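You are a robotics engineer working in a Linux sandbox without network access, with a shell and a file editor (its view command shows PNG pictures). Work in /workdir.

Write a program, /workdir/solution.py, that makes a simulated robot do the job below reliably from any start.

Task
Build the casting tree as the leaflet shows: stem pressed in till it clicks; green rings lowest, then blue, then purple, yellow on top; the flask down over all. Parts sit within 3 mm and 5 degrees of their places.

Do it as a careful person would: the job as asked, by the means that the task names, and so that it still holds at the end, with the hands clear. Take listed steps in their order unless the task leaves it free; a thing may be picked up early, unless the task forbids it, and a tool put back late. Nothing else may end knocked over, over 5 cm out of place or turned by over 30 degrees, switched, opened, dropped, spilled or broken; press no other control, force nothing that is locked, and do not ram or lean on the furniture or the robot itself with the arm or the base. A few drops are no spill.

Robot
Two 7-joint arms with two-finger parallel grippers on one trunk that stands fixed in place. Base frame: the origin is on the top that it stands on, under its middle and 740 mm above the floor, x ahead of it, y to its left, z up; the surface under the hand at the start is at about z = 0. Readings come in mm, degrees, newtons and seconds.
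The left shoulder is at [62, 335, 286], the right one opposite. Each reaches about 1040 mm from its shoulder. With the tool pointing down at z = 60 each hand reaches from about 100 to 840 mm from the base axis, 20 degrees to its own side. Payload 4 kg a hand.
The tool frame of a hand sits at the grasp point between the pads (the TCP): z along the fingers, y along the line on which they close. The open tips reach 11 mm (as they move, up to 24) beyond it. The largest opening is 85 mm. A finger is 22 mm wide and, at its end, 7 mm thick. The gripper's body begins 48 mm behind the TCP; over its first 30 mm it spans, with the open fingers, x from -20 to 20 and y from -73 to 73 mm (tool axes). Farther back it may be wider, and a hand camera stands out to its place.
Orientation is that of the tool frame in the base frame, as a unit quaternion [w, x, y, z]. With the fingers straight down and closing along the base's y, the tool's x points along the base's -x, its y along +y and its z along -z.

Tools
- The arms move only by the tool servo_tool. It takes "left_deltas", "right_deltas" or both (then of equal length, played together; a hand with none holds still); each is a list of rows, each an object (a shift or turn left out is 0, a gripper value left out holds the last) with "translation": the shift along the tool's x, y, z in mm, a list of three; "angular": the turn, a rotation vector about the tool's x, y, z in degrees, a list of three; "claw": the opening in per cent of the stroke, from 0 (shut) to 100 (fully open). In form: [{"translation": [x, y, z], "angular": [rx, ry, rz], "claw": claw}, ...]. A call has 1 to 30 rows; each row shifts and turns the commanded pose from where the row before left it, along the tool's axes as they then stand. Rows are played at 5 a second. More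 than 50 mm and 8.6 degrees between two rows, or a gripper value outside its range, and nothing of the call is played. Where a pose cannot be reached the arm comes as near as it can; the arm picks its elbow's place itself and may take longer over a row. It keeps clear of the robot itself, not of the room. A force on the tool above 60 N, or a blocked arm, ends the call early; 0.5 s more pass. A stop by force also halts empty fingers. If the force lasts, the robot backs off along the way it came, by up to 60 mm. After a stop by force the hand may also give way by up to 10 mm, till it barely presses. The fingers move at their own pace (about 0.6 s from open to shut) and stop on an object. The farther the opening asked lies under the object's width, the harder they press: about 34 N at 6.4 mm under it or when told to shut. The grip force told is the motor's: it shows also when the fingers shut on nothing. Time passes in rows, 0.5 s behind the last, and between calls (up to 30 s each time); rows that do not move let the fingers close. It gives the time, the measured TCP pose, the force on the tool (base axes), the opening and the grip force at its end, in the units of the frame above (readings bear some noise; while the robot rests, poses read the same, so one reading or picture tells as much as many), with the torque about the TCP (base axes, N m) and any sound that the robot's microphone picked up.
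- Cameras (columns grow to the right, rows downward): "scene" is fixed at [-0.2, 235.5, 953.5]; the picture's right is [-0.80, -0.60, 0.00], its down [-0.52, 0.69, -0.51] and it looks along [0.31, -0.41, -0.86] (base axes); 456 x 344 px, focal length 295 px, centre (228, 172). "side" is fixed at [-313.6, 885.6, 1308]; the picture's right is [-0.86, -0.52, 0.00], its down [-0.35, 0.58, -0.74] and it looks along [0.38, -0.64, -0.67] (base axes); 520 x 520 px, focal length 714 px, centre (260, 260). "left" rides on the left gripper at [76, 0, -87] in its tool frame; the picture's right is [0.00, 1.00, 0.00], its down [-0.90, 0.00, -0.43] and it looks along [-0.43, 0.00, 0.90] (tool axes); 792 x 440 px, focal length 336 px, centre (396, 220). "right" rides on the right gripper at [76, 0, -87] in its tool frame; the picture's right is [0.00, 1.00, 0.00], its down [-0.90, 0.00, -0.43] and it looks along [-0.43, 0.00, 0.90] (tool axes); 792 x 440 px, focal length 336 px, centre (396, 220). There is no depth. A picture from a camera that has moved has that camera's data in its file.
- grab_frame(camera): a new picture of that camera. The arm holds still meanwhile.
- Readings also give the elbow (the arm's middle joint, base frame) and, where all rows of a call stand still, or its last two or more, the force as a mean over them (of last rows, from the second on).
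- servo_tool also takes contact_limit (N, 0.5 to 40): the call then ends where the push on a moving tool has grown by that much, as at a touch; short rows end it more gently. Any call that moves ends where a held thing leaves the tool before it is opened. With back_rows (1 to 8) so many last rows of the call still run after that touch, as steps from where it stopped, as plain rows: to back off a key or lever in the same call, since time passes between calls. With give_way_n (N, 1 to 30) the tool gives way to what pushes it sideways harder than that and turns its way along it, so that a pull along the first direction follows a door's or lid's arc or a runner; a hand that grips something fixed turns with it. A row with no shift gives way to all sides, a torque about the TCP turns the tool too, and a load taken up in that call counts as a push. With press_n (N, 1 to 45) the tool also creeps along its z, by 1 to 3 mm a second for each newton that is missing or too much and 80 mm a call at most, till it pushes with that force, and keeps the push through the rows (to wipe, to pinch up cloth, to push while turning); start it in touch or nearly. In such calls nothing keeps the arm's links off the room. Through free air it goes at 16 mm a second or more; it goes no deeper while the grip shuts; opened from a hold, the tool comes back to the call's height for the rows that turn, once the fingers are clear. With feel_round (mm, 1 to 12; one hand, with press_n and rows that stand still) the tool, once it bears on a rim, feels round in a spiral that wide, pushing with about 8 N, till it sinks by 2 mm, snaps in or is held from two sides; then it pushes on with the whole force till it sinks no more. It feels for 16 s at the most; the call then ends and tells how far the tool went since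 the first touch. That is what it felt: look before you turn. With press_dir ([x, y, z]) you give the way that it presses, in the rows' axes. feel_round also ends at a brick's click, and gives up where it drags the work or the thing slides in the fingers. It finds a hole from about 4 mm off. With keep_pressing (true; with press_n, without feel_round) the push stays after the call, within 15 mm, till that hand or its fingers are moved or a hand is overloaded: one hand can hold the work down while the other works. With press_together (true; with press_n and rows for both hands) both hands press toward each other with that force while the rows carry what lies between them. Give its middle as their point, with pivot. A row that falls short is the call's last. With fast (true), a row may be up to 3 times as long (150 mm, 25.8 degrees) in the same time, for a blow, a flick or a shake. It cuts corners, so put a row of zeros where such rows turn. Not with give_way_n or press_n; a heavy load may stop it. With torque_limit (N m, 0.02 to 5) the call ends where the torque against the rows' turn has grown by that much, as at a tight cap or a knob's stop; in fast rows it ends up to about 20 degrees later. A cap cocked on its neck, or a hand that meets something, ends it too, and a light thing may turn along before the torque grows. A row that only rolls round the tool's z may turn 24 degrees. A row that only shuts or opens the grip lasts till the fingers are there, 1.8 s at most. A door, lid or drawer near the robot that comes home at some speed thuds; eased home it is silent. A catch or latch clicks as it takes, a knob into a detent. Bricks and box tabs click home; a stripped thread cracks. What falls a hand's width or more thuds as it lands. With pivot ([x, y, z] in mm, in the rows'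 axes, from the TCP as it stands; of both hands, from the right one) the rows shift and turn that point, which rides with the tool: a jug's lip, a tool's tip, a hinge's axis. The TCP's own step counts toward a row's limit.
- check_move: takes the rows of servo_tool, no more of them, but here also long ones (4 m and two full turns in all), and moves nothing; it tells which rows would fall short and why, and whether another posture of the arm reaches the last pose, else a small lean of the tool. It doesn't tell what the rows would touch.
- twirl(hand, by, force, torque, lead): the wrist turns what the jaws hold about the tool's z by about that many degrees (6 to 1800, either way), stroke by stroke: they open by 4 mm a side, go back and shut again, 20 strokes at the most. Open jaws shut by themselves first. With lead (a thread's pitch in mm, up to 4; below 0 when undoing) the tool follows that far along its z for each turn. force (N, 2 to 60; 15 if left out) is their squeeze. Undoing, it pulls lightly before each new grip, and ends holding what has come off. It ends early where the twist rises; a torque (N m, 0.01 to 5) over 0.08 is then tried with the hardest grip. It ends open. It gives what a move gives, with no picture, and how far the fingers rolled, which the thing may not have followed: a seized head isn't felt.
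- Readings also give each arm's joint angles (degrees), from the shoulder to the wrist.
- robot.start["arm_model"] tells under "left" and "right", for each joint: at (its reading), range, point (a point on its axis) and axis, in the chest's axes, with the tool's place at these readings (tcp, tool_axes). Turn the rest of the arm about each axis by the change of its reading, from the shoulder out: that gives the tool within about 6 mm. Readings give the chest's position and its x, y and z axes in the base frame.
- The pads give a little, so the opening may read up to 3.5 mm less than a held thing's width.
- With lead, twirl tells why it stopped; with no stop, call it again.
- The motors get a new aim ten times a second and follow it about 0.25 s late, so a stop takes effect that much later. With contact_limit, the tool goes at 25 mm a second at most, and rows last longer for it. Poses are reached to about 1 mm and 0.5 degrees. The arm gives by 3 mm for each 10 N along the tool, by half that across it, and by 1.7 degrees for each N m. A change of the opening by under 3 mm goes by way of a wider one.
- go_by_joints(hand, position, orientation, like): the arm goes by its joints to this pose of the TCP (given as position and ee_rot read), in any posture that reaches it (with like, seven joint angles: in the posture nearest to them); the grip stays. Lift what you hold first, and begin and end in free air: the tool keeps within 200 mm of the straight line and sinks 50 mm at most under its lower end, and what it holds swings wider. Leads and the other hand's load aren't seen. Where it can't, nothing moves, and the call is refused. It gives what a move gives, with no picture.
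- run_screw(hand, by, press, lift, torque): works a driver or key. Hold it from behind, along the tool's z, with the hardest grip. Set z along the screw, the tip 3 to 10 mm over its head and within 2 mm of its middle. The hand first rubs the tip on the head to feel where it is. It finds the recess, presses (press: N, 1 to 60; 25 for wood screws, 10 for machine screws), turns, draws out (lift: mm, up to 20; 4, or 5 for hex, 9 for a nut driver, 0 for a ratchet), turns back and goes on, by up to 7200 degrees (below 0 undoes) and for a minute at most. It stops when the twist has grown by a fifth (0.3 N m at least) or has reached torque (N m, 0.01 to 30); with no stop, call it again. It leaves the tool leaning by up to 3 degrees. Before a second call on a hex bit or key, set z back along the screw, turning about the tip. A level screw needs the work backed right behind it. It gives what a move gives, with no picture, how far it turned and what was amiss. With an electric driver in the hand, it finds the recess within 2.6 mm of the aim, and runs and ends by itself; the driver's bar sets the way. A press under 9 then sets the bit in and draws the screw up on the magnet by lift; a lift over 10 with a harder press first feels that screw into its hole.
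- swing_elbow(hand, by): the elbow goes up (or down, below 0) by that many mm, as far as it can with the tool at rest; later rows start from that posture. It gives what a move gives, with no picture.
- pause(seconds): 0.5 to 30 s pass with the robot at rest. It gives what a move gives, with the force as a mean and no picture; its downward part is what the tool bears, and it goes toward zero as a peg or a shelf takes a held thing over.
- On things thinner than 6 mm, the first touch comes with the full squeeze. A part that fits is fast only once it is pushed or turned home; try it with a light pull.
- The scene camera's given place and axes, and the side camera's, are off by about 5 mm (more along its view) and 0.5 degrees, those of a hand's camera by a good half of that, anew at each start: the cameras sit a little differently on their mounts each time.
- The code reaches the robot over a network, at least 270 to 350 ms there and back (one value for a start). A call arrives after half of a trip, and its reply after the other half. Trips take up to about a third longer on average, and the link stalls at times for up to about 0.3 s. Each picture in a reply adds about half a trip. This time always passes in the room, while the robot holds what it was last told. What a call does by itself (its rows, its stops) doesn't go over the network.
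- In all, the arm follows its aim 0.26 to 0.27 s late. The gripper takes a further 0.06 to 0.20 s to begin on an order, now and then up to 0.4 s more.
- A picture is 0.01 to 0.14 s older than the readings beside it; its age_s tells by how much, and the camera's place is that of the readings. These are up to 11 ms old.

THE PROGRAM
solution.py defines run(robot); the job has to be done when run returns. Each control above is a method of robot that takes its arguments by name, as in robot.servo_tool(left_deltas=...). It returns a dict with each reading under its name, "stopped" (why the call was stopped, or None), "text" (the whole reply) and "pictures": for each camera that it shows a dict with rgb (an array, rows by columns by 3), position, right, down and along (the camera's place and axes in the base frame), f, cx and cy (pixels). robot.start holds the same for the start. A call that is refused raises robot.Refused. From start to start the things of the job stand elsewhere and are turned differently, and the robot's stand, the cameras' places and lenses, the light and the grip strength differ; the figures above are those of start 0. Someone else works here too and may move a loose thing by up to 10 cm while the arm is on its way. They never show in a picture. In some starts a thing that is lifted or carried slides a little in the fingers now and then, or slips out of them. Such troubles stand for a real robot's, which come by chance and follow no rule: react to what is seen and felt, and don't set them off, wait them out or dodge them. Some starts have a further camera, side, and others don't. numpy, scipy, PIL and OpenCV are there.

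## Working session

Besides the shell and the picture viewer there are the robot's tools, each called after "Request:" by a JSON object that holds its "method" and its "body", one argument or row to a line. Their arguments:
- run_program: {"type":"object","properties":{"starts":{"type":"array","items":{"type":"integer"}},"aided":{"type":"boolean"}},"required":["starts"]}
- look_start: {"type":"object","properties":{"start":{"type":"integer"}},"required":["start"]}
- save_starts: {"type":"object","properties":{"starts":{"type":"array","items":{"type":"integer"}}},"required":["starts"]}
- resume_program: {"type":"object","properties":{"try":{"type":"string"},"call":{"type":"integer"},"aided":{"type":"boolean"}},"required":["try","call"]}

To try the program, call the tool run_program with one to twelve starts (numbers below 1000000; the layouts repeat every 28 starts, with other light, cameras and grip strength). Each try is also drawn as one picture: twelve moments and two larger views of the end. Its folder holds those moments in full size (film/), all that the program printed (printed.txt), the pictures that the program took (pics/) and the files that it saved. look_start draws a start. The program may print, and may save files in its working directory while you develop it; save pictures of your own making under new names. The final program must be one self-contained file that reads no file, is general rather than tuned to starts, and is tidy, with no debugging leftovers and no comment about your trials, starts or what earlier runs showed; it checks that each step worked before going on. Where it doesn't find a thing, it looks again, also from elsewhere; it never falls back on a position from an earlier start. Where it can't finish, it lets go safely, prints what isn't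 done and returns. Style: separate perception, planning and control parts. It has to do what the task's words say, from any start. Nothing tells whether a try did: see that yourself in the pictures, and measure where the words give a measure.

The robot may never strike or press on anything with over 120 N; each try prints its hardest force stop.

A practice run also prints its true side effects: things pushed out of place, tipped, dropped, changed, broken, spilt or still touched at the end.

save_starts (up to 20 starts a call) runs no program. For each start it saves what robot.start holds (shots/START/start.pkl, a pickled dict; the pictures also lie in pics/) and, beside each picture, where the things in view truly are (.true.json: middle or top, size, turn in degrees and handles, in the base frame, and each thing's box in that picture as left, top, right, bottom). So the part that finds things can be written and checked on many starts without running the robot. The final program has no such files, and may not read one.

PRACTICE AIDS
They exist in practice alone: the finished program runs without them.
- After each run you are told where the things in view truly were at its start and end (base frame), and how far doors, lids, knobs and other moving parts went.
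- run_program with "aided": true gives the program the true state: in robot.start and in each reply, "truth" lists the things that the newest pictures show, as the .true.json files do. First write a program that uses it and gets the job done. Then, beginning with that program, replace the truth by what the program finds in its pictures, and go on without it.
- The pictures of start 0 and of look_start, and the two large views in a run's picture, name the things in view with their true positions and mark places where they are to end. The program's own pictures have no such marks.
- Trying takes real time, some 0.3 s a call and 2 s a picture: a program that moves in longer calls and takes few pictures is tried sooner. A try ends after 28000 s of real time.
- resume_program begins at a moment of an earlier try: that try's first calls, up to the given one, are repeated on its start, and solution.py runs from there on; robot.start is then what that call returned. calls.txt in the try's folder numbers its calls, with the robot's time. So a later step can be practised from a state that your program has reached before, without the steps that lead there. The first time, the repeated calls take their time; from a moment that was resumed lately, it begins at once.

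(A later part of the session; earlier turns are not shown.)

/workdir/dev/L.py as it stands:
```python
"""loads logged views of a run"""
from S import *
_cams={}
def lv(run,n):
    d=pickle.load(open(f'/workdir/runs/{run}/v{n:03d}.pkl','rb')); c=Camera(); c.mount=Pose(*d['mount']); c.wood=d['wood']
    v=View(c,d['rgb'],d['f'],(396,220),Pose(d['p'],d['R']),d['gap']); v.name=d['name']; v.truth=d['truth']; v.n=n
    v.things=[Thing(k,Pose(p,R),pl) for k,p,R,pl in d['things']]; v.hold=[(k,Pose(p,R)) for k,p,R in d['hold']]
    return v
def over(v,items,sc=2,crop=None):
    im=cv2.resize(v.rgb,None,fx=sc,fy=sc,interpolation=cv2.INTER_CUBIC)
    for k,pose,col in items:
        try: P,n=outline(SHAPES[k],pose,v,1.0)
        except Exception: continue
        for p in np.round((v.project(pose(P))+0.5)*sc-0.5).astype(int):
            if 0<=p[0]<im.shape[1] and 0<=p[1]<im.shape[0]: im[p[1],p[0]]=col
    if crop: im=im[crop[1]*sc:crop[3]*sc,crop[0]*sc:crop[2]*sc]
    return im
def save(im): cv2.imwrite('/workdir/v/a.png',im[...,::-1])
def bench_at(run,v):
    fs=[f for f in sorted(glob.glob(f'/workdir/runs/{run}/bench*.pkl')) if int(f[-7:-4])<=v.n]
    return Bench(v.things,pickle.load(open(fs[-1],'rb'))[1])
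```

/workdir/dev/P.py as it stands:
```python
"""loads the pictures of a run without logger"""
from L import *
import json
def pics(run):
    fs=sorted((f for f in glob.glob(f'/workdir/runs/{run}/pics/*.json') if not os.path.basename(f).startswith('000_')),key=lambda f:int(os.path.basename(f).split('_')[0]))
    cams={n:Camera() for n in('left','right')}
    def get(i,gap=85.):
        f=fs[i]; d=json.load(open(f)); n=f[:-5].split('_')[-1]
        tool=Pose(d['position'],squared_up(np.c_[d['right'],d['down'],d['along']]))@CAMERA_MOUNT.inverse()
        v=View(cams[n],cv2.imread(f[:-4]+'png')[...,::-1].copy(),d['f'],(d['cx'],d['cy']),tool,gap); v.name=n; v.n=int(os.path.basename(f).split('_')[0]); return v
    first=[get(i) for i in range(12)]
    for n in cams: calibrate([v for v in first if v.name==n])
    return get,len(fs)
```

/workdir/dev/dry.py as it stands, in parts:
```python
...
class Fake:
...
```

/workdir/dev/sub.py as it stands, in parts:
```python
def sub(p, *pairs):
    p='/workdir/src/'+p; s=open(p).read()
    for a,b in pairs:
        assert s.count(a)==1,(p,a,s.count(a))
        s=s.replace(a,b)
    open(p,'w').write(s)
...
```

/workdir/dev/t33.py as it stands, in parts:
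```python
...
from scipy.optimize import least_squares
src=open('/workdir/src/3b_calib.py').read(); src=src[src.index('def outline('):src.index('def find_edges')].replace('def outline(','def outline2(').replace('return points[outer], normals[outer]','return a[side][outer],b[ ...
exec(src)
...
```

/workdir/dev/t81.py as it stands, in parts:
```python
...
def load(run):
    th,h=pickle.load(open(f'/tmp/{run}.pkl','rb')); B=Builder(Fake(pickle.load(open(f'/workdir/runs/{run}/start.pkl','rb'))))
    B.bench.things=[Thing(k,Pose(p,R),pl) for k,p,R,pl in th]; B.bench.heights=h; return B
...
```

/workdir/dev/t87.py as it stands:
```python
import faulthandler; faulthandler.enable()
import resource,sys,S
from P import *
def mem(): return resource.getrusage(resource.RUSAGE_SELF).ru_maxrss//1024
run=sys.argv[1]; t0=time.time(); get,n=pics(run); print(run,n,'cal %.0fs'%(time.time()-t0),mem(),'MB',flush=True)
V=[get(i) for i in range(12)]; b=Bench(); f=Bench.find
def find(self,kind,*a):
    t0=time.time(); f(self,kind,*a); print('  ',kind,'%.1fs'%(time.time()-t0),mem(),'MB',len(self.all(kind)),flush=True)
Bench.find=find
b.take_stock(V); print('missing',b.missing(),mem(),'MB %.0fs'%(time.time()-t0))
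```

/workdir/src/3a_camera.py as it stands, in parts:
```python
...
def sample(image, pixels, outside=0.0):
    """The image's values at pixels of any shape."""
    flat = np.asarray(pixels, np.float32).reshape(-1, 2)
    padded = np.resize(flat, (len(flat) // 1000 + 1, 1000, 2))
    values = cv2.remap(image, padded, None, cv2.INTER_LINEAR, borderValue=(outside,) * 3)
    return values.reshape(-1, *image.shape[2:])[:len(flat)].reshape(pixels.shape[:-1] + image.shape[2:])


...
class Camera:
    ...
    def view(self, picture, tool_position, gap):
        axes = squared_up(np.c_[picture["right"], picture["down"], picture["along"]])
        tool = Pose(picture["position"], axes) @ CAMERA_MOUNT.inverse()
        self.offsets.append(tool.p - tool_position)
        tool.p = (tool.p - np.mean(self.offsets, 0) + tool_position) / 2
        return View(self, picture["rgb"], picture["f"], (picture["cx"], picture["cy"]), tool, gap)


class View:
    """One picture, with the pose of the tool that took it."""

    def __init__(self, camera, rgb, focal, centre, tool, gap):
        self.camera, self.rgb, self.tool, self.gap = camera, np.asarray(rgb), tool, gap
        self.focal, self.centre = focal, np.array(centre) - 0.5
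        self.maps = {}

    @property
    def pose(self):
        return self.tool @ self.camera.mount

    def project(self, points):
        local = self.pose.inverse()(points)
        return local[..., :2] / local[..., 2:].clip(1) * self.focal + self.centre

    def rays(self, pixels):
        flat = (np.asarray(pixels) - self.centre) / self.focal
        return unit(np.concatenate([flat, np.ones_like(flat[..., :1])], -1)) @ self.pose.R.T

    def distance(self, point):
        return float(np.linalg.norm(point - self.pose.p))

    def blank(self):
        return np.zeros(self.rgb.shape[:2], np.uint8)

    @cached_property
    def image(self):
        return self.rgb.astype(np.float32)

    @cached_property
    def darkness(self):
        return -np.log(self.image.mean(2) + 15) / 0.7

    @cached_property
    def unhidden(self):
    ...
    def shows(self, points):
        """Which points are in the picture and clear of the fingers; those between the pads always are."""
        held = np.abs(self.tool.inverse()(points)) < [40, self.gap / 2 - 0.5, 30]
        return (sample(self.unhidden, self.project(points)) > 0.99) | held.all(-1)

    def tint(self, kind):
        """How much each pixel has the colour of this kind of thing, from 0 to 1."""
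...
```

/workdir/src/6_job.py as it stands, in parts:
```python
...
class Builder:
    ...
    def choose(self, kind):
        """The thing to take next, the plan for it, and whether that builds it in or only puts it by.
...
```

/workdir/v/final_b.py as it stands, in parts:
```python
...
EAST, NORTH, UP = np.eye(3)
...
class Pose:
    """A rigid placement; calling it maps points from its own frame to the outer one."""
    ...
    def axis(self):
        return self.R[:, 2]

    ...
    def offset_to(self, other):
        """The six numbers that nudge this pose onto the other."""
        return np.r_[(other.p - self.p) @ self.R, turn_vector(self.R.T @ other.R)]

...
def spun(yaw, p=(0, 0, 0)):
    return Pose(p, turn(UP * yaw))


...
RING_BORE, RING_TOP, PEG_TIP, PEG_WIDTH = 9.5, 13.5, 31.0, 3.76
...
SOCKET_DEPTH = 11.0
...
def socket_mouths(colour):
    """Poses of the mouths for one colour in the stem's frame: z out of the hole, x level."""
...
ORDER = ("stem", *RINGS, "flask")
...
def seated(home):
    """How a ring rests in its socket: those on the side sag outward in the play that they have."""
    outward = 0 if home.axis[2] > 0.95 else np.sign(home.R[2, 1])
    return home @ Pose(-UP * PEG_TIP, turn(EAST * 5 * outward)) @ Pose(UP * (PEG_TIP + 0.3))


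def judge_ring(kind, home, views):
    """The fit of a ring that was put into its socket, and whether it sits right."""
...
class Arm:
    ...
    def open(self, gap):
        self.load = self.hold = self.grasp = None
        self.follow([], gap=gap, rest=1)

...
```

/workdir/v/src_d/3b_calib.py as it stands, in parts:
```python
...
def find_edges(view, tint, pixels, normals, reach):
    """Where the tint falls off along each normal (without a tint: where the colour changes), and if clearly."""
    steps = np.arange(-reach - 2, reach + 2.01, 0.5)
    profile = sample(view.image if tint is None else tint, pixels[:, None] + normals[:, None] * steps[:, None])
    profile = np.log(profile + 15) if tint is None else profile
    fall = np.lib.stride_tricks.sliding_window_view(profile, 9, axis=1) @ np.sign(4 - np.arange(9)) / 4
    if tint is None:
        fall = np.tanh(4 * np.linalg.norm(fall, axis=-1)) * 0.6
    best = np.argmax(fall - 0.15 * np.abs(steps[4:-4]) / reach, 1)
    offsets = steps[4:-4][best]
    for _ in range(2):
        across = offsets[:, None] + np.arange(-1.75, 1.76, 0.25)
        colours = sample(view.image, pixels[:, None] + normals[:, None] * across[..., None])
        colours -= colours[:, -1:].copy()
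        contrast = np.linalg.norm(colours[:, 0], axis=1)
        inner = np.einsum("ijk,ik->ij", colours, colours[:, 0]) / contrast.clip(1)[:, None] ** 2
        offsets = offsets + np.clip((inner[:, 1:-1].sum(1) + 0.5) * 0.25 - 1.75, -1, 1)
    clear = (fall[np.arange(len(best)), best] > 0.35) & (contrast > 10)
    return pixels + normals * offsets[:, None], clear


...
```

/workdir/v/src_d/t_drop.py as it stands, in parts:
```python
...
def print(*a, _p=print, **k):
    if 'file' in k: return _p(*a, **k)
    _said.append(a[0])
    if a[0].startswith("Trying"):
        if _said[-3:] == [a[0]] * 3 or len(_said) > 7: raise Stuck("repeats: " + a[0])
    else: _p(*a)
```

```bash
cd /workdir/dev; export OMP_NUM_THREADS=1 OPENBLAS_NUM_THREADS=1; python3 - <<'E'
from sub import *
sub('3a_camera.py',
('''    @cached_property
    def image''','''    @property
    def image'''),
('''    """One picture, with the pose of the tool that took it."""''','''    """One picture, with the pose of the tool that took it. To save memory, it keeps only its latest tint."""'''))
sub('3b_calib.py',
('''    steps = np.arange(-reach - 2, reach + 2.01, 0.5)
    profile = sample(view.image if tint''','''    image, steps = view.image, np.arange(-reach - 2, reach + 2.01, 0.5)
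    profile = sample(image if tint'''),
('colours = sample(view.image, pixels[:, None] + normals','colours = sample(image, pixels[:, None] + normals'))
sub('3c_fit.py',
('''                squares = pixels @ (-2 * spots.T)
                squares += (pixels ** 2).sum(2)[..., None]
                squares = squares.min(1) + (spots ** 2).sum(1)
''','''                squares = np.concatenate([((part ** 2).sum(2)[..., None] - 2 * part @ spots.T).min(1)
                                          for part in np.array_split(pixels, len(p) // 50)]) + (spots ** 2).sum(1)
'''))
E
cat >> t87.py <<'E'
B=Builder(Fake(pickle.load(open('/workdir/runs/025_start146/start.pkl','rb')))); B.bench=b
for k in ORDER: t0=time.time(); B.choose(k); print(k,mem(),'%.1fs'%(time.time()-t0),end='; ')
pickle.dump([(t.kind,t.pose.p,t.pose.R) for t in b.things],open(f'/tmp/{run}.{sys.argv[2]}','wb'))
E
sed -i 's/^from P import \*/from P import *\nfrom dry import Fake/' t87.py; python3 t87.py 027_start422 new; echo; mv ../src ../src_new; cp -r ../v/src_d ../src; python3 t87.py 027_start422 old | tail -2; rm -r ../src; mv ../src_new ../src; python3 - <<'E'
import pickle,numpy as np
a,b=[pickle.load(open('/tmp/027_start422.'+x,'rb')) for x in('old','new')]
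print(); print([round(float(min(np.linalg.norm(p-q) for k2,q,_ in b if k2==k)),3) for k,p,_ in a])
E
```

```text
027_start422 12 cal 1s 202 MB
   flask 0.5s 202 MB 1
   base 0.9s 227 MB 1
   stem 0.7s 227 MB 1
   green 1.8s 249 MB 4
   blue 10.0s 249 MB 4
   purple 1.9s 249 MB 4
   yellow 10.2s 250 MB 1
missing [] 250 MB 28s
stem 250 0.4s; green 250 2.1s; blue 250 2.3s; purple 250 1.9s; yellow 250 0.5s; flask 250 0.3s; 
missing [] 510 MB 30s
stem 510 0.4s; green 510 2.2s; blue 510 2.4s; purple 510 1.9s; yellow 510 0.5s; flask 510 0.3s; 
[0.0, 0.0, 0.0, 0.0, 0.0, 0.0, 0.0, 0.0, 0.0, 0.0, 0.0, 0.0, 0.0, 0.0, 0.0, 0.0]
```

```bash
cd /workdir/dev; export OMP_NUM_THREADS=1 OPENBLAS_NUM_THREADS=1; cat > t88.py <<'E'
from P import *
run='027_start428'; get,n=pics(run)
calls={int(l.split()[0]):float(l.split()[1]) for l in open(f'/workdir/runs/{run}/calls.txt')}
tree=spun(0,[349.2,-49.8,146.6])
H=[tree@m@Pose(UP*(PEG_TIP-SOCKET_DEPTH)) for m in socket_mouths('blue')]; h=max(H,key=lambda p:p.p[0]); print(n,h.p)
for i in range(36,n):
    v=get(i,31.)
    if v.tool.p[2]>300: continue
    if not v.shows(h.p) or v.distance(h.p)>230: print(i,v.name[0],v.tool.p.round(),'-',end=' | '); continue
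    f,ok=judge_ring('blue',h,[v]); o=min((seated(h).offset_to(f.pose@spun(y)) for y in(0,180)),key=lambda o:abs(o[5]))
    print('\n',i,v.name[0],v.tool.p.round(),'ax',v.tool.axis.round(1),'q%.2f'%f.quality,o.round(1) if f.quality>.25 else '',end=' | ')
E
python3 t88.py | cut -c1-260
```

```text
134 [378.17 -49.8  119.39]

 36 l [315. -49. 211.] ax [ 0.3  0.  -1. ] q0.00  | 
 37 l [364. -78. 211.] ax [-0.1  0.2 -1. ] q0.00  | 
 38 l [365. -20. 211.] ax [-0.1 -0.2 -1. ] q0.00  | 39 l [322. 112.  91.] - | 40 l [305. 115.  73.] - | 
 41 l [348.   2. 156.] ax [ 0.  -0.3 -0.9] q0.00  | 
 42 l [347.  -2. 176.] ax [ 0.  -0.3 -0.9] q0.00  | 43 l [332. 247.  86.] - | 44 l [308. 244.  72.] - | 
 45 l [397. -48. 157.] ax [-0.1 -0.  -1. ] q0.43 [  2.9 -10.5   0.2 -15.8  16.8  88.6] | 
 46 l [382. -48. 180.] ax [-0.1  0.  -1. ] q0.84 [ 1.3  0.8 -1.7 -0.6  0.4  0.5] | 47 l [320. 199.  93.] - | 48 l [302. 200.  76.] - | 
 49 l [293. -49. 157.] ax [ 0.3  0.  -0.9] q0.89 [ 1.   0.6 -1.5 -0.7  0.1  0.3] | 
 50 l [297. -50. 178.] ax [ 0.3  0.  -0.9] q0.89 [ 1.4  1.4 -1.4 -2.5  0.1  0.6] | 51 l [332. 161.  86.] - | 52 l [308. 159.  72.] - | 
 53 l [347. -96. 157.] ax [ 0.   0.1 -1. ] q0.88 [ 1.2  1.3 -1.5 -1.4  0.   1.7] | 
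 54 l [348. -83. 180.] ax [ 0.   0.1 -1. ] q0.89 [ 1.2  1.3 -1.4 -1.6  0.1  2.3] | 55 l [ 205. -177.   93.] - | 56 l [ 192. -187.   74.] - | 
 57 l [311. -85. 182.] ax [ 0.2  0.2 -0.9] q0.88 [ 1.1  1.5 -1.4 -2.6 -0.6  1.3] | 
 58 l [315. -82. 204.] ax [ 0.2  0.2 -0.9] q0.87 [ 1.4  1.2 -1.2 -1.3  0.4  2. ] | 59 r [ 276. -293.   87.] - | 60 r [ 255. -301.   74.] - | 
 61 r [314. -16. 186.] ax [ 0.1 -0.1 -1. ] q0.88 [ 0.1  1.3 -0.6 -0.9  0.   1.7] | 
 62 r [310.  -7. 184.] ax [ 0.4 -0.6 -0.7] q0.59 [-0.6  0.9  0.6 -1.2 -0.5  1.6] | 
 63 r [309.   5. 196.] ax [ 0.3 -0.6 -0.7] q0.65 [-0.9  0.9  0.5 -1.  -0.9  2.4] | 64 r [ 254. -249.   89.] - | 65 r [ 233. -261.   73.] - | 
 66 r [383. -84. 185.] ax [-0.1  0.1 -1. ] q0.88 [ 0.3  0.8 -0.7 -0.9  0.   2. ] | 
 67 r [376. -78. 209.] ax [-0.1  0.1 -1. ] q0.84 [ 0.3  0.7 -0.9 -0.8  0.   2.7] | 68 r [ 236. -218.   87.] - | 69 r [ 214. -226.   73.] - | 
 70 r [383. -16. 183.] ax [-0.1 -0.1 -1. ] q0.82 [ 0.1  0.7 -0.7 -0.5  0.1  2.4] | 
 71 r [376. -23. 206.] ax [-0.1 -0.1 -1. ] q0.83 [ 0.5  0.5 -0.9 -1.  -0.   4.2] | 72 r [216.  -0.  67.] - | 73 r [228.  -2.  56.] - | 
 74 r [348. -70. 200.] ax [ 0.   0.9 -0.4] q0.84 [ 0.9  1.8  0.1 -0.5 -0.1  4.3] | 
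 75 r [ 348. -111.  192.] ax [ 0.   0.9 -0.4] q0.71 [0.6 1.8 0.  0.2 0.8 3.9] | 
 76 r [315. -50. 211.] ax [ 0.3  0.  -1. ] q0.28 [ 0.6 -0.2  0.   0.1 -0.3 -0.7] | 
 77 r [350. -84. 212.] ax [-0.   0.3 -1. ] q0.46 [ 0.5  1.1 -0.4 -1.5  0.2  3.2] | 
 78 r [383. -50. 212.] ax [-0.3  0.  -1. ] q0.96 [ 0.2  1.6 -0.2 -0.6 -0.   5.4] | 
 79 r [349. -16. 211.] ax [ 0.  -0.3 -1. ] q0.34 [-0.5  0.8 -0.4 -0.9 -0.5  4.9] | 
 92 l [315. -48. 212.] ax [ 0.3  0.  -1. ] q0.28 [ 1.2 -0.2 -0.9  0.6 -0.5  0.3] | 
 93 l [349. -82. 211.] ax [ 0.   0.3 -1. ] q0.34 [ 0.8  1.8 -1.  -0.5 -0.2  3.1] | 
 94 l [382. -49. 211.] ax [-0.3  0.  -1. ] q0.94 [ 1.1  2.  -0.3  0.1  0.2  5. ] | 
 95 l [348. -15. 211.] ax [ 0.  -0.3 -1. ] q0.27 [ 0.4  0.5 -1.2 -0.7  0.2  2.7] | 
 108 r [316. -51. 212.] ax [ 0.3  0.  -1. ] q0.29 [ 0.4 -0.  -0.   0.1  0.1 -0. ] | 
 109 r [348. -84. 211.] ax [ 0.   0.3 -1. ] q0.44 [ 0.6  1.1 -0.4 -0.9 -0.4  3.7] | 
 110 r [383. -50. 211.] ax [-0.3  0.  -1. ] q0.89 [ 0.   1.8 -0.3 -0.5  0.9  4.5] | 
 111 r [349. -16. 212.] ax [-0.  -0.3 -1. ] q0.34 [-0.3  0.8 -0.4 -0.6 -0.2  5.2] | 
 124 l [314. -48. 210.] ax [ 0.3  0.  -1. ] q0.24  | 
 125 l [348. -83. 211.] ax [-0.   0.3 -1. ] q0.38 [ 0.9  1.8 -1.1 -0.9 -0.   3.1] | 
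 126 l [382. -49. 211.] ax [-0.3  0.  -1. ] q0.93 [ 0.9  2.1 -0.3 -0.  -0.4  4.6] | 
 127 l [349. -15. 211.] ax [ 0.  -0.3 -1. ] q0.32 [ 0.4  0.6 -1.5 -1.2  0.9  2.7] | 
 128 l [417. -84. 192.] ax [-0. -0. -1.] q0.96 [ 0.9  1.4 -0.1 -0.9 -0.8  4.5] | 
 129 l [415. -82. 177.] ax [-0. -0. -1.] q0.95 [ 1.1  1.8 -0.2 -0.1  0.   4.6] | 131 l [347.   1. 281.] - | 
 132 l [347.   1. 209.] ax [-0. -0. -1.] q0.00  | 
 133 l [347.   3. 223.] ax [-0. -0. -1.] q0.31 [ 1.4  1.5 -1.3  0.7 -0.4  2.5] | 
```

```bash
cd /workdir; ls; ls src v; cat mk.sh; wc -l src/*.py
```

```text
__pycache__
dev
mk.sh
pics
runs
shots
solution.py
src
start0
tools_list.py
v
src:
1_geometry.py
2_models.py
3a_camera.py
3b_calib.py
3c_fit.py
3d_bench.py
4a_kin.py
4b_plan.py
5_control.py
6_job.py
log.py
t_drop.py
t_flask.py
t_survey.py

v:
a.png
b.png
final_a.py
final_b.py
h_024_start140.png
h_024_start146.png
h_024_start162.png
scenes0.png
scenes1.png
src_a
src_b
src_c
src_d
#!/bin/bash
cd /workdir; cat src/[0-9]*.py > solution.py; [ "$1" = final ] || cat src/log.py >> solution.py; python3 -m py_compile solution.py && wc -l solution.py
   107 src/1_geometry.py
   163 src/2_models.py
   127 src/3a_camera.py
   123 src/3b_calib.py
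   262 src/3c_fit.py
   198 src/3d_bench.py
    77 src/4a_kin.py
   340 src/4b_plan.py
   157 src/5_control.py
   446 src/6_job.py
    75 src/log.py
    21 src/t_drop.py
    21 src/t_flask.py
    22 src/t_survey.py
  2139 total
```

```bash
cd /workdir; cat src/6_job.py
```

```text
# ======================================================================================
# The job
# ======================================================================================

# Where the right hand looks from (x, y, z, yaw, lean); the left one mirrors it about the bench's middle.
LOOKOUTS = [(400, -400, 335, 85, 0), (470, -330, 335, 130, 0), (540, -250, 345, 180, 14),
            (330, -170, 335, 180, -4), (400, -130, 335, 230, 10), (340, -330, 335, 262, 0)]
SEARCH = 1.4 * np.array([0 * UP, 0 * UP, NORTH, -NORTH, EAST, -EAST, 0 * UP, 2 * NORTH, -2 * NORTH])
MOST_STEPS, MOST_CLEARINGS, MOST_TROUBLES_IN_A_ROW = 50, 3, 7


class Builder:
    def __init__(self, robot):
        self.arms = [Arm(robot, "right"), Arm(robot, "left")]
        for arm, other in itertools.permutations(self.arms):
            arm.chain.posts += other.chain.links(other.chain.solve([other.parking])[0], LINK_RADIUS + 14)
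        self.bench = Bench()
        self.surveys = self.clearings = 0
        self.outdated = True
        # A fit breaks down with one of the last two where a picture shows too little.
        self.setbacks = (Trouble, robot.Refused, ValueError, cv2.error)

    # Getting about

    def go(self, arm, goal, gap=None, high=False, onward=()):
        """Takes the tool to a pose in free air, from which it can go onward, once the other arm is out of the way."""
        for other in self.arms:
            if other is not arm and other.busy:
                self.park(other)
        arm.busy = True
        with arm.remembering_failure(goal):
            self.travel(arm, goal, gap, high, onward)

    def travel(self, arm, goal, gap, high, onward=()):
        balls, step = hand_balls(max(gap or 0, arm.gap)), 45
        if arm.load:
            balls = np.r_[balls, load_balls(arm.load.kind, arm.hold)]
            step = 20 if arm.load.kind == "flask" else 35
        scene = None if high else Scene(self.bench)
        routes = plan_routes(scene, arm.chain, arm.joints, arm.aim, goal, balls, step, bool(scene and arm.load))
        rows = next((rows for rows in routes if arm.reaches(rows, goal, *onward)), None)
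        if rows is None:
            raise NoWay(f"there is no clear way for the {arm.name} hand")
        arm.follow(rows, gap=gap, rest=3)
        above = arm.aim
        arm.settle()
        distance, angle = arm.pose.apart(above)
        if distance > 8 or angle > 3:
            raise Trouble(f"the {arm.name} hand fell short of its goal")
        arm.lift_elbow()
        if above.apart(goal)[0] > 1 and arm.move(above, goal, step=20, touch=3, rest=1):
            raise Trouble(f"the {arm.name} hand touched something on its way down")

    def park(self, arm):
        try:
            self.travel(arm, arm.parking, None, True)
        except Trouble:
            if arm.aim.p[2] < CEILING:
                arm.move(arm.aim.shifted(UP * (CEILING + 20 - arm.aim.p[2])), step=20)
            arm.go_by_joints(arm.parking)
        arm.busy = False

    # Looking

    def survey(self):
        """Looks over the whole bench with both hands, and again from elsewhere while something is in doubt."""
        views = []
        for shift, swing in ((0, 0), (45, 25), (-45, -25)):
            for arm in sorted(self.arms, key=lambda arm: not arm.busy):
                own = []
                for x, y, z, yaw, lean in LOOKOUTS:
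                    place = [x - abs(shift), y + shift if arm.side < 0 else -130 - y - shift, z]
                    try:
                        self.go(arm, pointing_down(place, -arm.side * (yaw + swing), lean), STROKE, high=True)
                    except NoWay:
                        self.park(arm)
                    own.append(arm.look())
                if not self.surveys:
                    calibrate(own)
                views += own
            self.surveys += 1
            self.bench.take_stock(views)
            if not self.bench.in_doubt():
                break
        self.outdated = False

    def look(self, arm):
        """Takes a picture, and notes if it shows that the flask has been moved."""
        view, base = arm.look(), self.bench.one("base")
        self.outdated |= any(has_gone(flask, view, base) for flask in self.bench.all("flask", "loose"))
        return view

    def measure_hold(self, arm):
        """Takes a picture and learns from it how the load sits in the hand."""
        view = self.look(arm)
        if not arm.holds_load:
            raise Trouble(f"the {arm.load.kind} part is not in the hand")
        found = locate_held(arm.load.kind, arm.grasp, view)
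        distance, angle = arm.grasp.apart(found.pose)
        slipped = distance > 2 or angle > 3
        seen = found.quality > (GOOD if slipped else 0.3)
        if seen:
            arm.hold, arm.grasp = found.pose, found.pose if slipped else arm.grasp
        return view, seen

    def confirm_hold(self, arm):
        """Measures the hold, and calls for a new plan if it has changed much."""
        view, seen = self.measure_hold(arm)
        distance, angle = arm.hold.apart(arm.planned_hold)
        if distance > 3 or angle > 6:
            raise Slipped(f"the {arm.load.kind} part has slipped in the fingers")
        return view, seen

    def views_of_tree(self, arm, count, distance=200):
        """Pictures of the tree from several sides."""
        base, scene, views = self.bench.one("base").pose, Scene(self.bench), []
        for yaw in np.linspace(0, 360, count, endpoint=False):
            poses = []
            for lean, swing in itertools.product((-15, -5, 5), (0, 20, -20, 40, -40)):
                tool = pointing_down(np.zeros(3), yaw + swing, lean)
                camera = tool @ CAMERA_MOUNT
                poses.append(tool.shifted(base(UP * 125) - distance * camera.axis - camera.p))
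            usable = (arm.chain.solve(poses)[1] > 8) & (scene.clearance(poses, hand_balls(STROKE)) > 12)
            for pose in itertools.islice(itertools.compress(poses, usable), 3):
                with contextlib.suppress(NoWay):
                    self.go(arm, pose, STROKE)
                    views.append(self.look(arm))
                    break
        return views

    # Picking up

    def choose(self, kind):
        """The thing to take next, the plan for it, and whether that builds it in or only puts it by.

        Other rings and the flask are cleared away where they hinder; the flask also where it may hide a missing part.
        """
        bench, flasks = self.bench, self.bench.all("flask", "loose") if kind != "flask" else []
        things, choice = bench.all(kind, "askew")[:1] or bench.all(kind, "loose"), None
        if things:
            targets = homes(bench.without(things[0]), kind)
            choice = plan_next(bench, things, targets, self.arms)
            if choice:
                return *choice, True
            if things[0].home:
                things[0].place = "built"
                raise Trouble(f"no hand can get at the {kind} ring that sits askew")
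            choice = flasks and plan_clearing(bench, flasks[0], things, targets, self.arms)
            choice = choice or plan_putting_by(bench, things, self.arms)
        for hindering in (bench.rings_beside(things), flasks):
            if not choice and self.clearings < MOST_CLEARINGS:
                choice = plan_putting_by(bench, hindering, self.arms)
        if not choice:
            raise Trouble(f"no hand can get at a {kind} part" if things else f"no {kind} part was found")
        return *choice, False

    def pick(self, thing, plan):
        """Looks at the thing from close by and takes it. Returns False if it needs a new plan."""
        arm, hold, kind = plan.arm, plan.grip.hold, thing.kind
        thing.pose = plan.grip.pose
        planned = thing.pose @ hold.inverse()
        try:
            onward = [planned, planned.shifted(way_out(thing))]
            self.go(arm, backed(planned, HOVER), opening(plan.grip.width), onward=onward)
        except NoWay:
            return False
        found = locate(thing, [self.look(arm)])
        if found is None:
            self.bench.unconfirmed.append(thing.pose.p)
            arm.failures.append(backed(planned, HOVER))
            raise Trouble(f"the {kind} part is not where it was")
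        if self.outdated:
            raise Trouble("the flask is not where it was")
        thing.pose = min(alike(kind, found.pose), key=lambda pose: pose.apart(thing.pose)[1])
        tool = thing.pose @ hold.inverse()
        distance, angle = tool.apart(planned)
        if distance > 3 or angle > (2.5 if thing.lying else 6):
            return False
        with arm.remembering_failure(backed(tool, HOVER)):
            self.take(arm, thing, hold, plan.grip.width)
        return True

    @staticmethod
    def take(arm, thing, hold, width):
        tool, kind = thing.pose @ hold.inverse(), thing.kind
        arm.creep(backed(tool, 24), -10 * tool.axis)
        if arm.move(tool.shifted(UP * 3 * thing.lying), step=4, touch=3.5, rest=1):
            raise Trouble(f"the hand touched something on its way to the {kind} part")
        arm.settle()
        if thing.lying and arm.move(tool, step=0.7, touch=2):
            arm.move(arm.aim.shifted(UP * 1.5))
        grasp = arm.pose.inverse() @ thing.pose
        grasp.p[1] = hold.p[1]
        arm.shut()
        if abs(arm.gap - width) > (3.5 if width > 15 or width == WIDTHS[kind] else 0.7 * width):
            raise Trouble(f"the fingers missed the {kind} part")
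        step = way_out(thing)
        arm.load, arm.hold, arm.grasp, arm.width = thing, grasp, grasp, width
        thing.place, thing.home = "held", None
        arm.move(arm.aim.shifted(step), step=5, rest=1)

    # Putting in place

    def deliver(self, arm, planned=None, to_build=False):
        """Builds in what the hand holds, or else puts it by; best at the planned target."""
        kind = arm.load.kind
        build_in = {"stem": self.press_stem, "flask": self.lower_flask}.get(kind, self.insert_ring)
        self.measure_hold(arm)
        for _ in range(4):
            target, building = self.carry(arm, planned, to_build)
            with contextlib.suppress(Slipped):
                return (build_in if building else self.put_by)(arm, target)
        raise Trouble(f"the {kind} part keeps slipping")

    def carry(self, arm, planned, to_build):
        """Takes the load to before a target. Returns that, and whether it is a home rather than a resting place."""
        thing, options = arm.load, [Grip(None, arm.hold, arm.width, 0)]
        arm.planned_hold = arm.hold
        for building in (True, False) if to_build else (False,):
            targets = homes(self.bench, thing.kind) if building else resting_places(self.bench, thing, self.arms)
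            if planned and building == to_build:
                targets.append((planned, -6.0))
            for _ in range(3):
                plan = plan_transfer(self.bench, thing, targets, [arm], options)
                if plan is None:
                    break
                tool = plan.target @ arm.hold.inverse()
                with contextlib.suppress(NoWay):
                    self.go(arm, tool.shifted(approach(thing.kind, plan.target)), onward=[tool, backed(tool, HOVER)])
                    return plan.target, building
        raise Trouble(f"there is no place for the {thing.kind} part as it is held")

    @staticmethod
    def let_go(arm, pose, place):
        thing = arm.load
        arm.open(opening(arm.width))
        thing.pose, thing.place = pose, place
        arm.move(backed(arm.aim, 20), step=4, rest=0)
        arm.move(backed(arm.aim, HOVER - 20), step=12, rest=1)

    def put_by(self, arm, target):
        thing = arm.load
        if thing.kind in RINGS and target.p[2] > STEM_SEAT:
            self.feel_into(arm, target)
            return self.let_go(arm, seated(target), "askew")
        self.confirm_hold(arm)
        tool = target @ arm.hold.inverse()
        arm.move(tool.shifted(UP * 12), step=15)
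        arm.settle()
        lowest = tool.shifted(-UP * 6 * (arm.width == WIDTHS[thing.kind]))
        arm.move(tool.shifted(UP * 10), lowest, step=1.5, touch=6 if thing.kind == "flask" else 2)
        self.let_go(arm, arm.pose @ arm.hold, "loose")
        if thing.kind in RINGS:
            thing.pose = ring_at(thing.kind, np.r_[thing.pose.p[:2], 4], [self.look(arm)], 8).pose
        self.outdated |= locate(thing, [self.look(arm)]) is None

    def line_up(self, arm, target, distance, landmark):
        """Holds the load before its target. Returns the target as this hand's camera sees it from there."""
        for _ in range(4):
            before = arm.hold
            arm.move((target @ before.inverse()).shifted(target.axis * distance), step=8)
            view, seen = self.confirm_hold(arm)
            if seen and before.apart(arm.hold)[0] < 2 and before.apart(arm.hold)[1] < 3:
                found = fit(landmark.kind, landmark.pose, [view], np.array([1, 1, 0.3, 0.1, 0.1, 0.5]))
                return target.shifted((found.pose.p - landmark.pose.p) * (found.quality > 0.4))
        raise Trouble(f"the {arm.load.kind} part cannot be made out in the hand")

    @staticmethod
    def push_in(arm, target, start, force):
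        """Pushes the load along the target's axis until it meets this force. Returns how much is left to go."""
        tool = target @ arm.hold.inverse()
        if start:
            arm.creep(tool.shifted(target.axis * start), target.axis * 6)
        ahead = ((arm.pose @ arm.hold).p - target.p) @ target.axis
        arm.move(tool.shifted(target.axis * (ahead - 1)), tool.shifted(-target.axis * 2.5), step=1.3, touch=force)
        return float(((arm.pose @ arm.hold).p - target.p) @ target.axis)

    def press_stem(self, arm, home):
        stem = arm.load
        for aside in 0.6 * SEARCH:
            target = self.line_up(arm, home, STANDOFFS["stem"], self.bench.one("base")) @ Pose(aside)
            arm.heard = ""
            left = 9 + self.push_in(arm, target.shifted(UP * 9), STEM_HOLE_DEPTH - 5, 6)
            if left < 9:
                self.measure_hold(arm)
                left = self.push_in(arm, target, 0, 18)
            if "snap" in arm.heard:
                self.let_go(arm, home, "built")
                return self.measure_tree(arm, stem)
            arm.move(arm.aim.shifted(home.axis * (STANDOFFS["stem"] - left)), step=4)
        raise Trouble("the stem does not click in")

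    def measure_tree(self, arm, stem):
        found = fit("stem", stem.pose, self.views_of_tree(arm, 3), np.array([1.5, 1.5, 1.5, 1, 1, 2]))
        if found.quality < GOOD or abs(found.pose.p[2] - stem.pose.p[2]) > 3:
            stem.place = "loose"
            raise Trouble("the stem does not sit in the base")
        stem.pose = found.pose

    def feel_into(self, arm, socket):
        """Puts the held ring's peg into a socket, trying around it where the peg catches."""
        kind = arm.load.kind
        for aside in SEARCH:
            target = self.line_up(arm, socket, STANDOFFS[kind] - 4, self.bench.one("stem")) @ Pose(aside)
            left = self.push_in(arm, target, SOCKET_DEPTH + 3, 5)
            if 2.5 <= left < SOCKET_DEPTH - 3:
                left = self.push_in(arm, target, 0, 9)
            if left < 2.5:
                return
            arm.move(arm.aim.shifted(socket.axis * (SOCKET_DEPTH + 6 - left)), step=4, rest=0)
        arm.failures.append(backed(socket @ arm.hold.inverse(), HOVER))
        raise Trouble(f"the {kind} ring does not go into its socket")

    def insert_ring(self, arm, home):
        ring = arm.load
        self.feel_into(arm, home)
        ring.home = home
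        self.let_go(arm, seated(home), "built")
        self.check_rings(arm, [ring], [self.look(arm)])

    def check_rings(self, arm, rings, views):
        """Marks the rings that are gone from their sockets or sit badly; in doubt it looks from more sides."""
        verdicts = [judge_ring(ring.kind, ring.home, views) for ring in rings]
        if len(views) < 3 and not all(right and found.quality > 0.35 for found, right in verdicts):
            views = views + self.views_of_tree(arm, 3)
            verdicts = [judge_ring(ring.kind, ring.home, views) for ring in rings]
        for ring, (found, right) in zip(rings, verdicts):
            if found.quality < 0.15:
                ring.place, self.outdated = "loose", True
            elif not right and ring.tries < 3:
                ring.pose, ring.place, ring.tries = found.pose, "askew", ring.tries + 1

    def lower_flask(self, arm, home):
        flask = arm.load
        for _ in range(3):
            for height, next_height in ((STANDOFFS["flask"] - 6, 100), (96, 27)):
                self.measure_hold(arm)
                tool = home @ arm.hold.inverse()
                arm.creep(tool.shifted(UP * height), UP * 4)
                if arm.move(tool.shifted(UP * next_height), step=4, touch=2.5):
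                    break
            else:
                if self.seat_flask(arm, home):
                    self.let_go(arm, home, "built")
                    return self.check_flask(arm, flask)
            arm.move(arm.aim.shifted(UP * 12), step=4)
            self.measure_hold(arm)
            arm.move((home @ arm.hold.inverse()).shifted(UP * STANDOFFS["flask"]), step=6)
        raise Trouble("the flask does not go down over the tree")

    def seat_flask(self, arm, home):
        """Feels the flask into the base. Its edge slides down the lip under the hand, but catches across from it."""
        near = unit((arm.pose.p - home.p) * [1, 1, 0])
        for toward, aside in ((2, 0), (2, 1.3), (2, -1.3), (3, 0), (1, 0)):
            self.measure_hold(arm)
            left = self.push_in(arm, home.shifted(toward * near + aside * np.cross(UP, near)), 16, 8)
            if left < 3:
                return True
            arm.move(arm.aim.shifted(UP * max(4, 22 - left)), step=4)
        return False

    def check_flask(self, arm, flask):
        views = [arm.look()]
        for _ in range(2):
            found = fit("flask", flask.pose, views, np.array([3, 3, 3, 1.5, 1.5, 0]), reaches=(10, 6, 3, 1.5, 1.5))
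            if found.quality > 0.3 and np.linalg.norm(found.pose.p - flask.pose.p) < 2.8:
                return
            views += self.views_of_tree(arm, 2, 290)
        flask.pose, flask.place = (found.pose, "askew") if found.quality > 0.3 else (flask.pose, "loose")
        raise Trouble("the flask does not sit on the base")

    # The whole

    def step(self):
        """Builds in one part, or does what has to come before that."""
        if self.outdated:
            self.survey()
        if not self.bench.one("base"):
            raise Stuck("the base was not found")
        if self.bench.undone()[0] == "flask" and not self.bench.all("flask", "askew"):
            arm = max(self.arms, key=lambda arm: arm.busy)
            self.check_rings(arm, [ring for ring in self.bench.things if ring.home], self.views_of_tree(arm, 4))
            if self.outdated:
                return
        kind = self.bench.undone()[0]
        for _ in range(7):
            thing, plan, building = self.choose(kind)
            if self.pick(thing, plan):
                if thing.kind != kind:
                    self.clearings, self.outdated = self.clearings + 1, True
                return self.deliver(plan.arm, plan.target, building)
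        raise Trouble(f"the {kind} part cannot be made out")

    def free_hands(self):
        """Puts by what a hand still holds, and gets the fingers clear of what is around them."""
        for arm in self.arms:
            if arm.busy:
                arm.settle()
                if arm.load and arm.holds_load:
                    self.deliver(arm)
                    continue
                if arm.load:
                    arm.load.place = "loose"
                arm.open(max(arm.gap + 8, 20) if arm.gap < 30 else arm.gap)
                if arm.aim.p[2] < CEILING:
                    arm.move(backed(arm.aim, 30), step=6)

    def build(self):
        troubles = 0
        for _ in range(MOST_STEPS):
            if not self.bench.undone():
                return
            try:
                if troubles:
                    self.free_hands()
                self.step()
                troubles = 0
            except self.setbacks as trouble:
                troubles, self.outdated = troubles + 1, True
                if troubles > MOST_TROUBLES_IN_A_ROW:
                    raise Stuck(str(trouble))
                print(f"Trying again: {trouble}")
        raise Stuck("too many steps had to be repeated")

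    def withdraw(self):
        """Ends with the hands empty and away from the work."""
        for arm in self.arms:
            with contextlib.suppress(*self.setbacks):
                if arm.load:
                    self.free_hands()
            with contextlib.suppress(*self.setbacks):
                if arm.load:
                    arm.move(arm.aim.shifted(-UP * arm.aim.p[2]), step=5, touch=2 + 4 * (arm.load.kind == "flask"))
                    self.let_go(arm, arm.pose @ arm.hold, "loose")
                if arm.busy:
                    self.park(arm)


def run(robot):
    builder = Builder(robot)
    try:
        builder.build()
        print("The casting tree is built.")
    except Stuck as reason:
        print(f"Not finished, as {reason}. Still to be built in: {', '.join(builder.bench.undone())}.")
    builder.withdraw()
```

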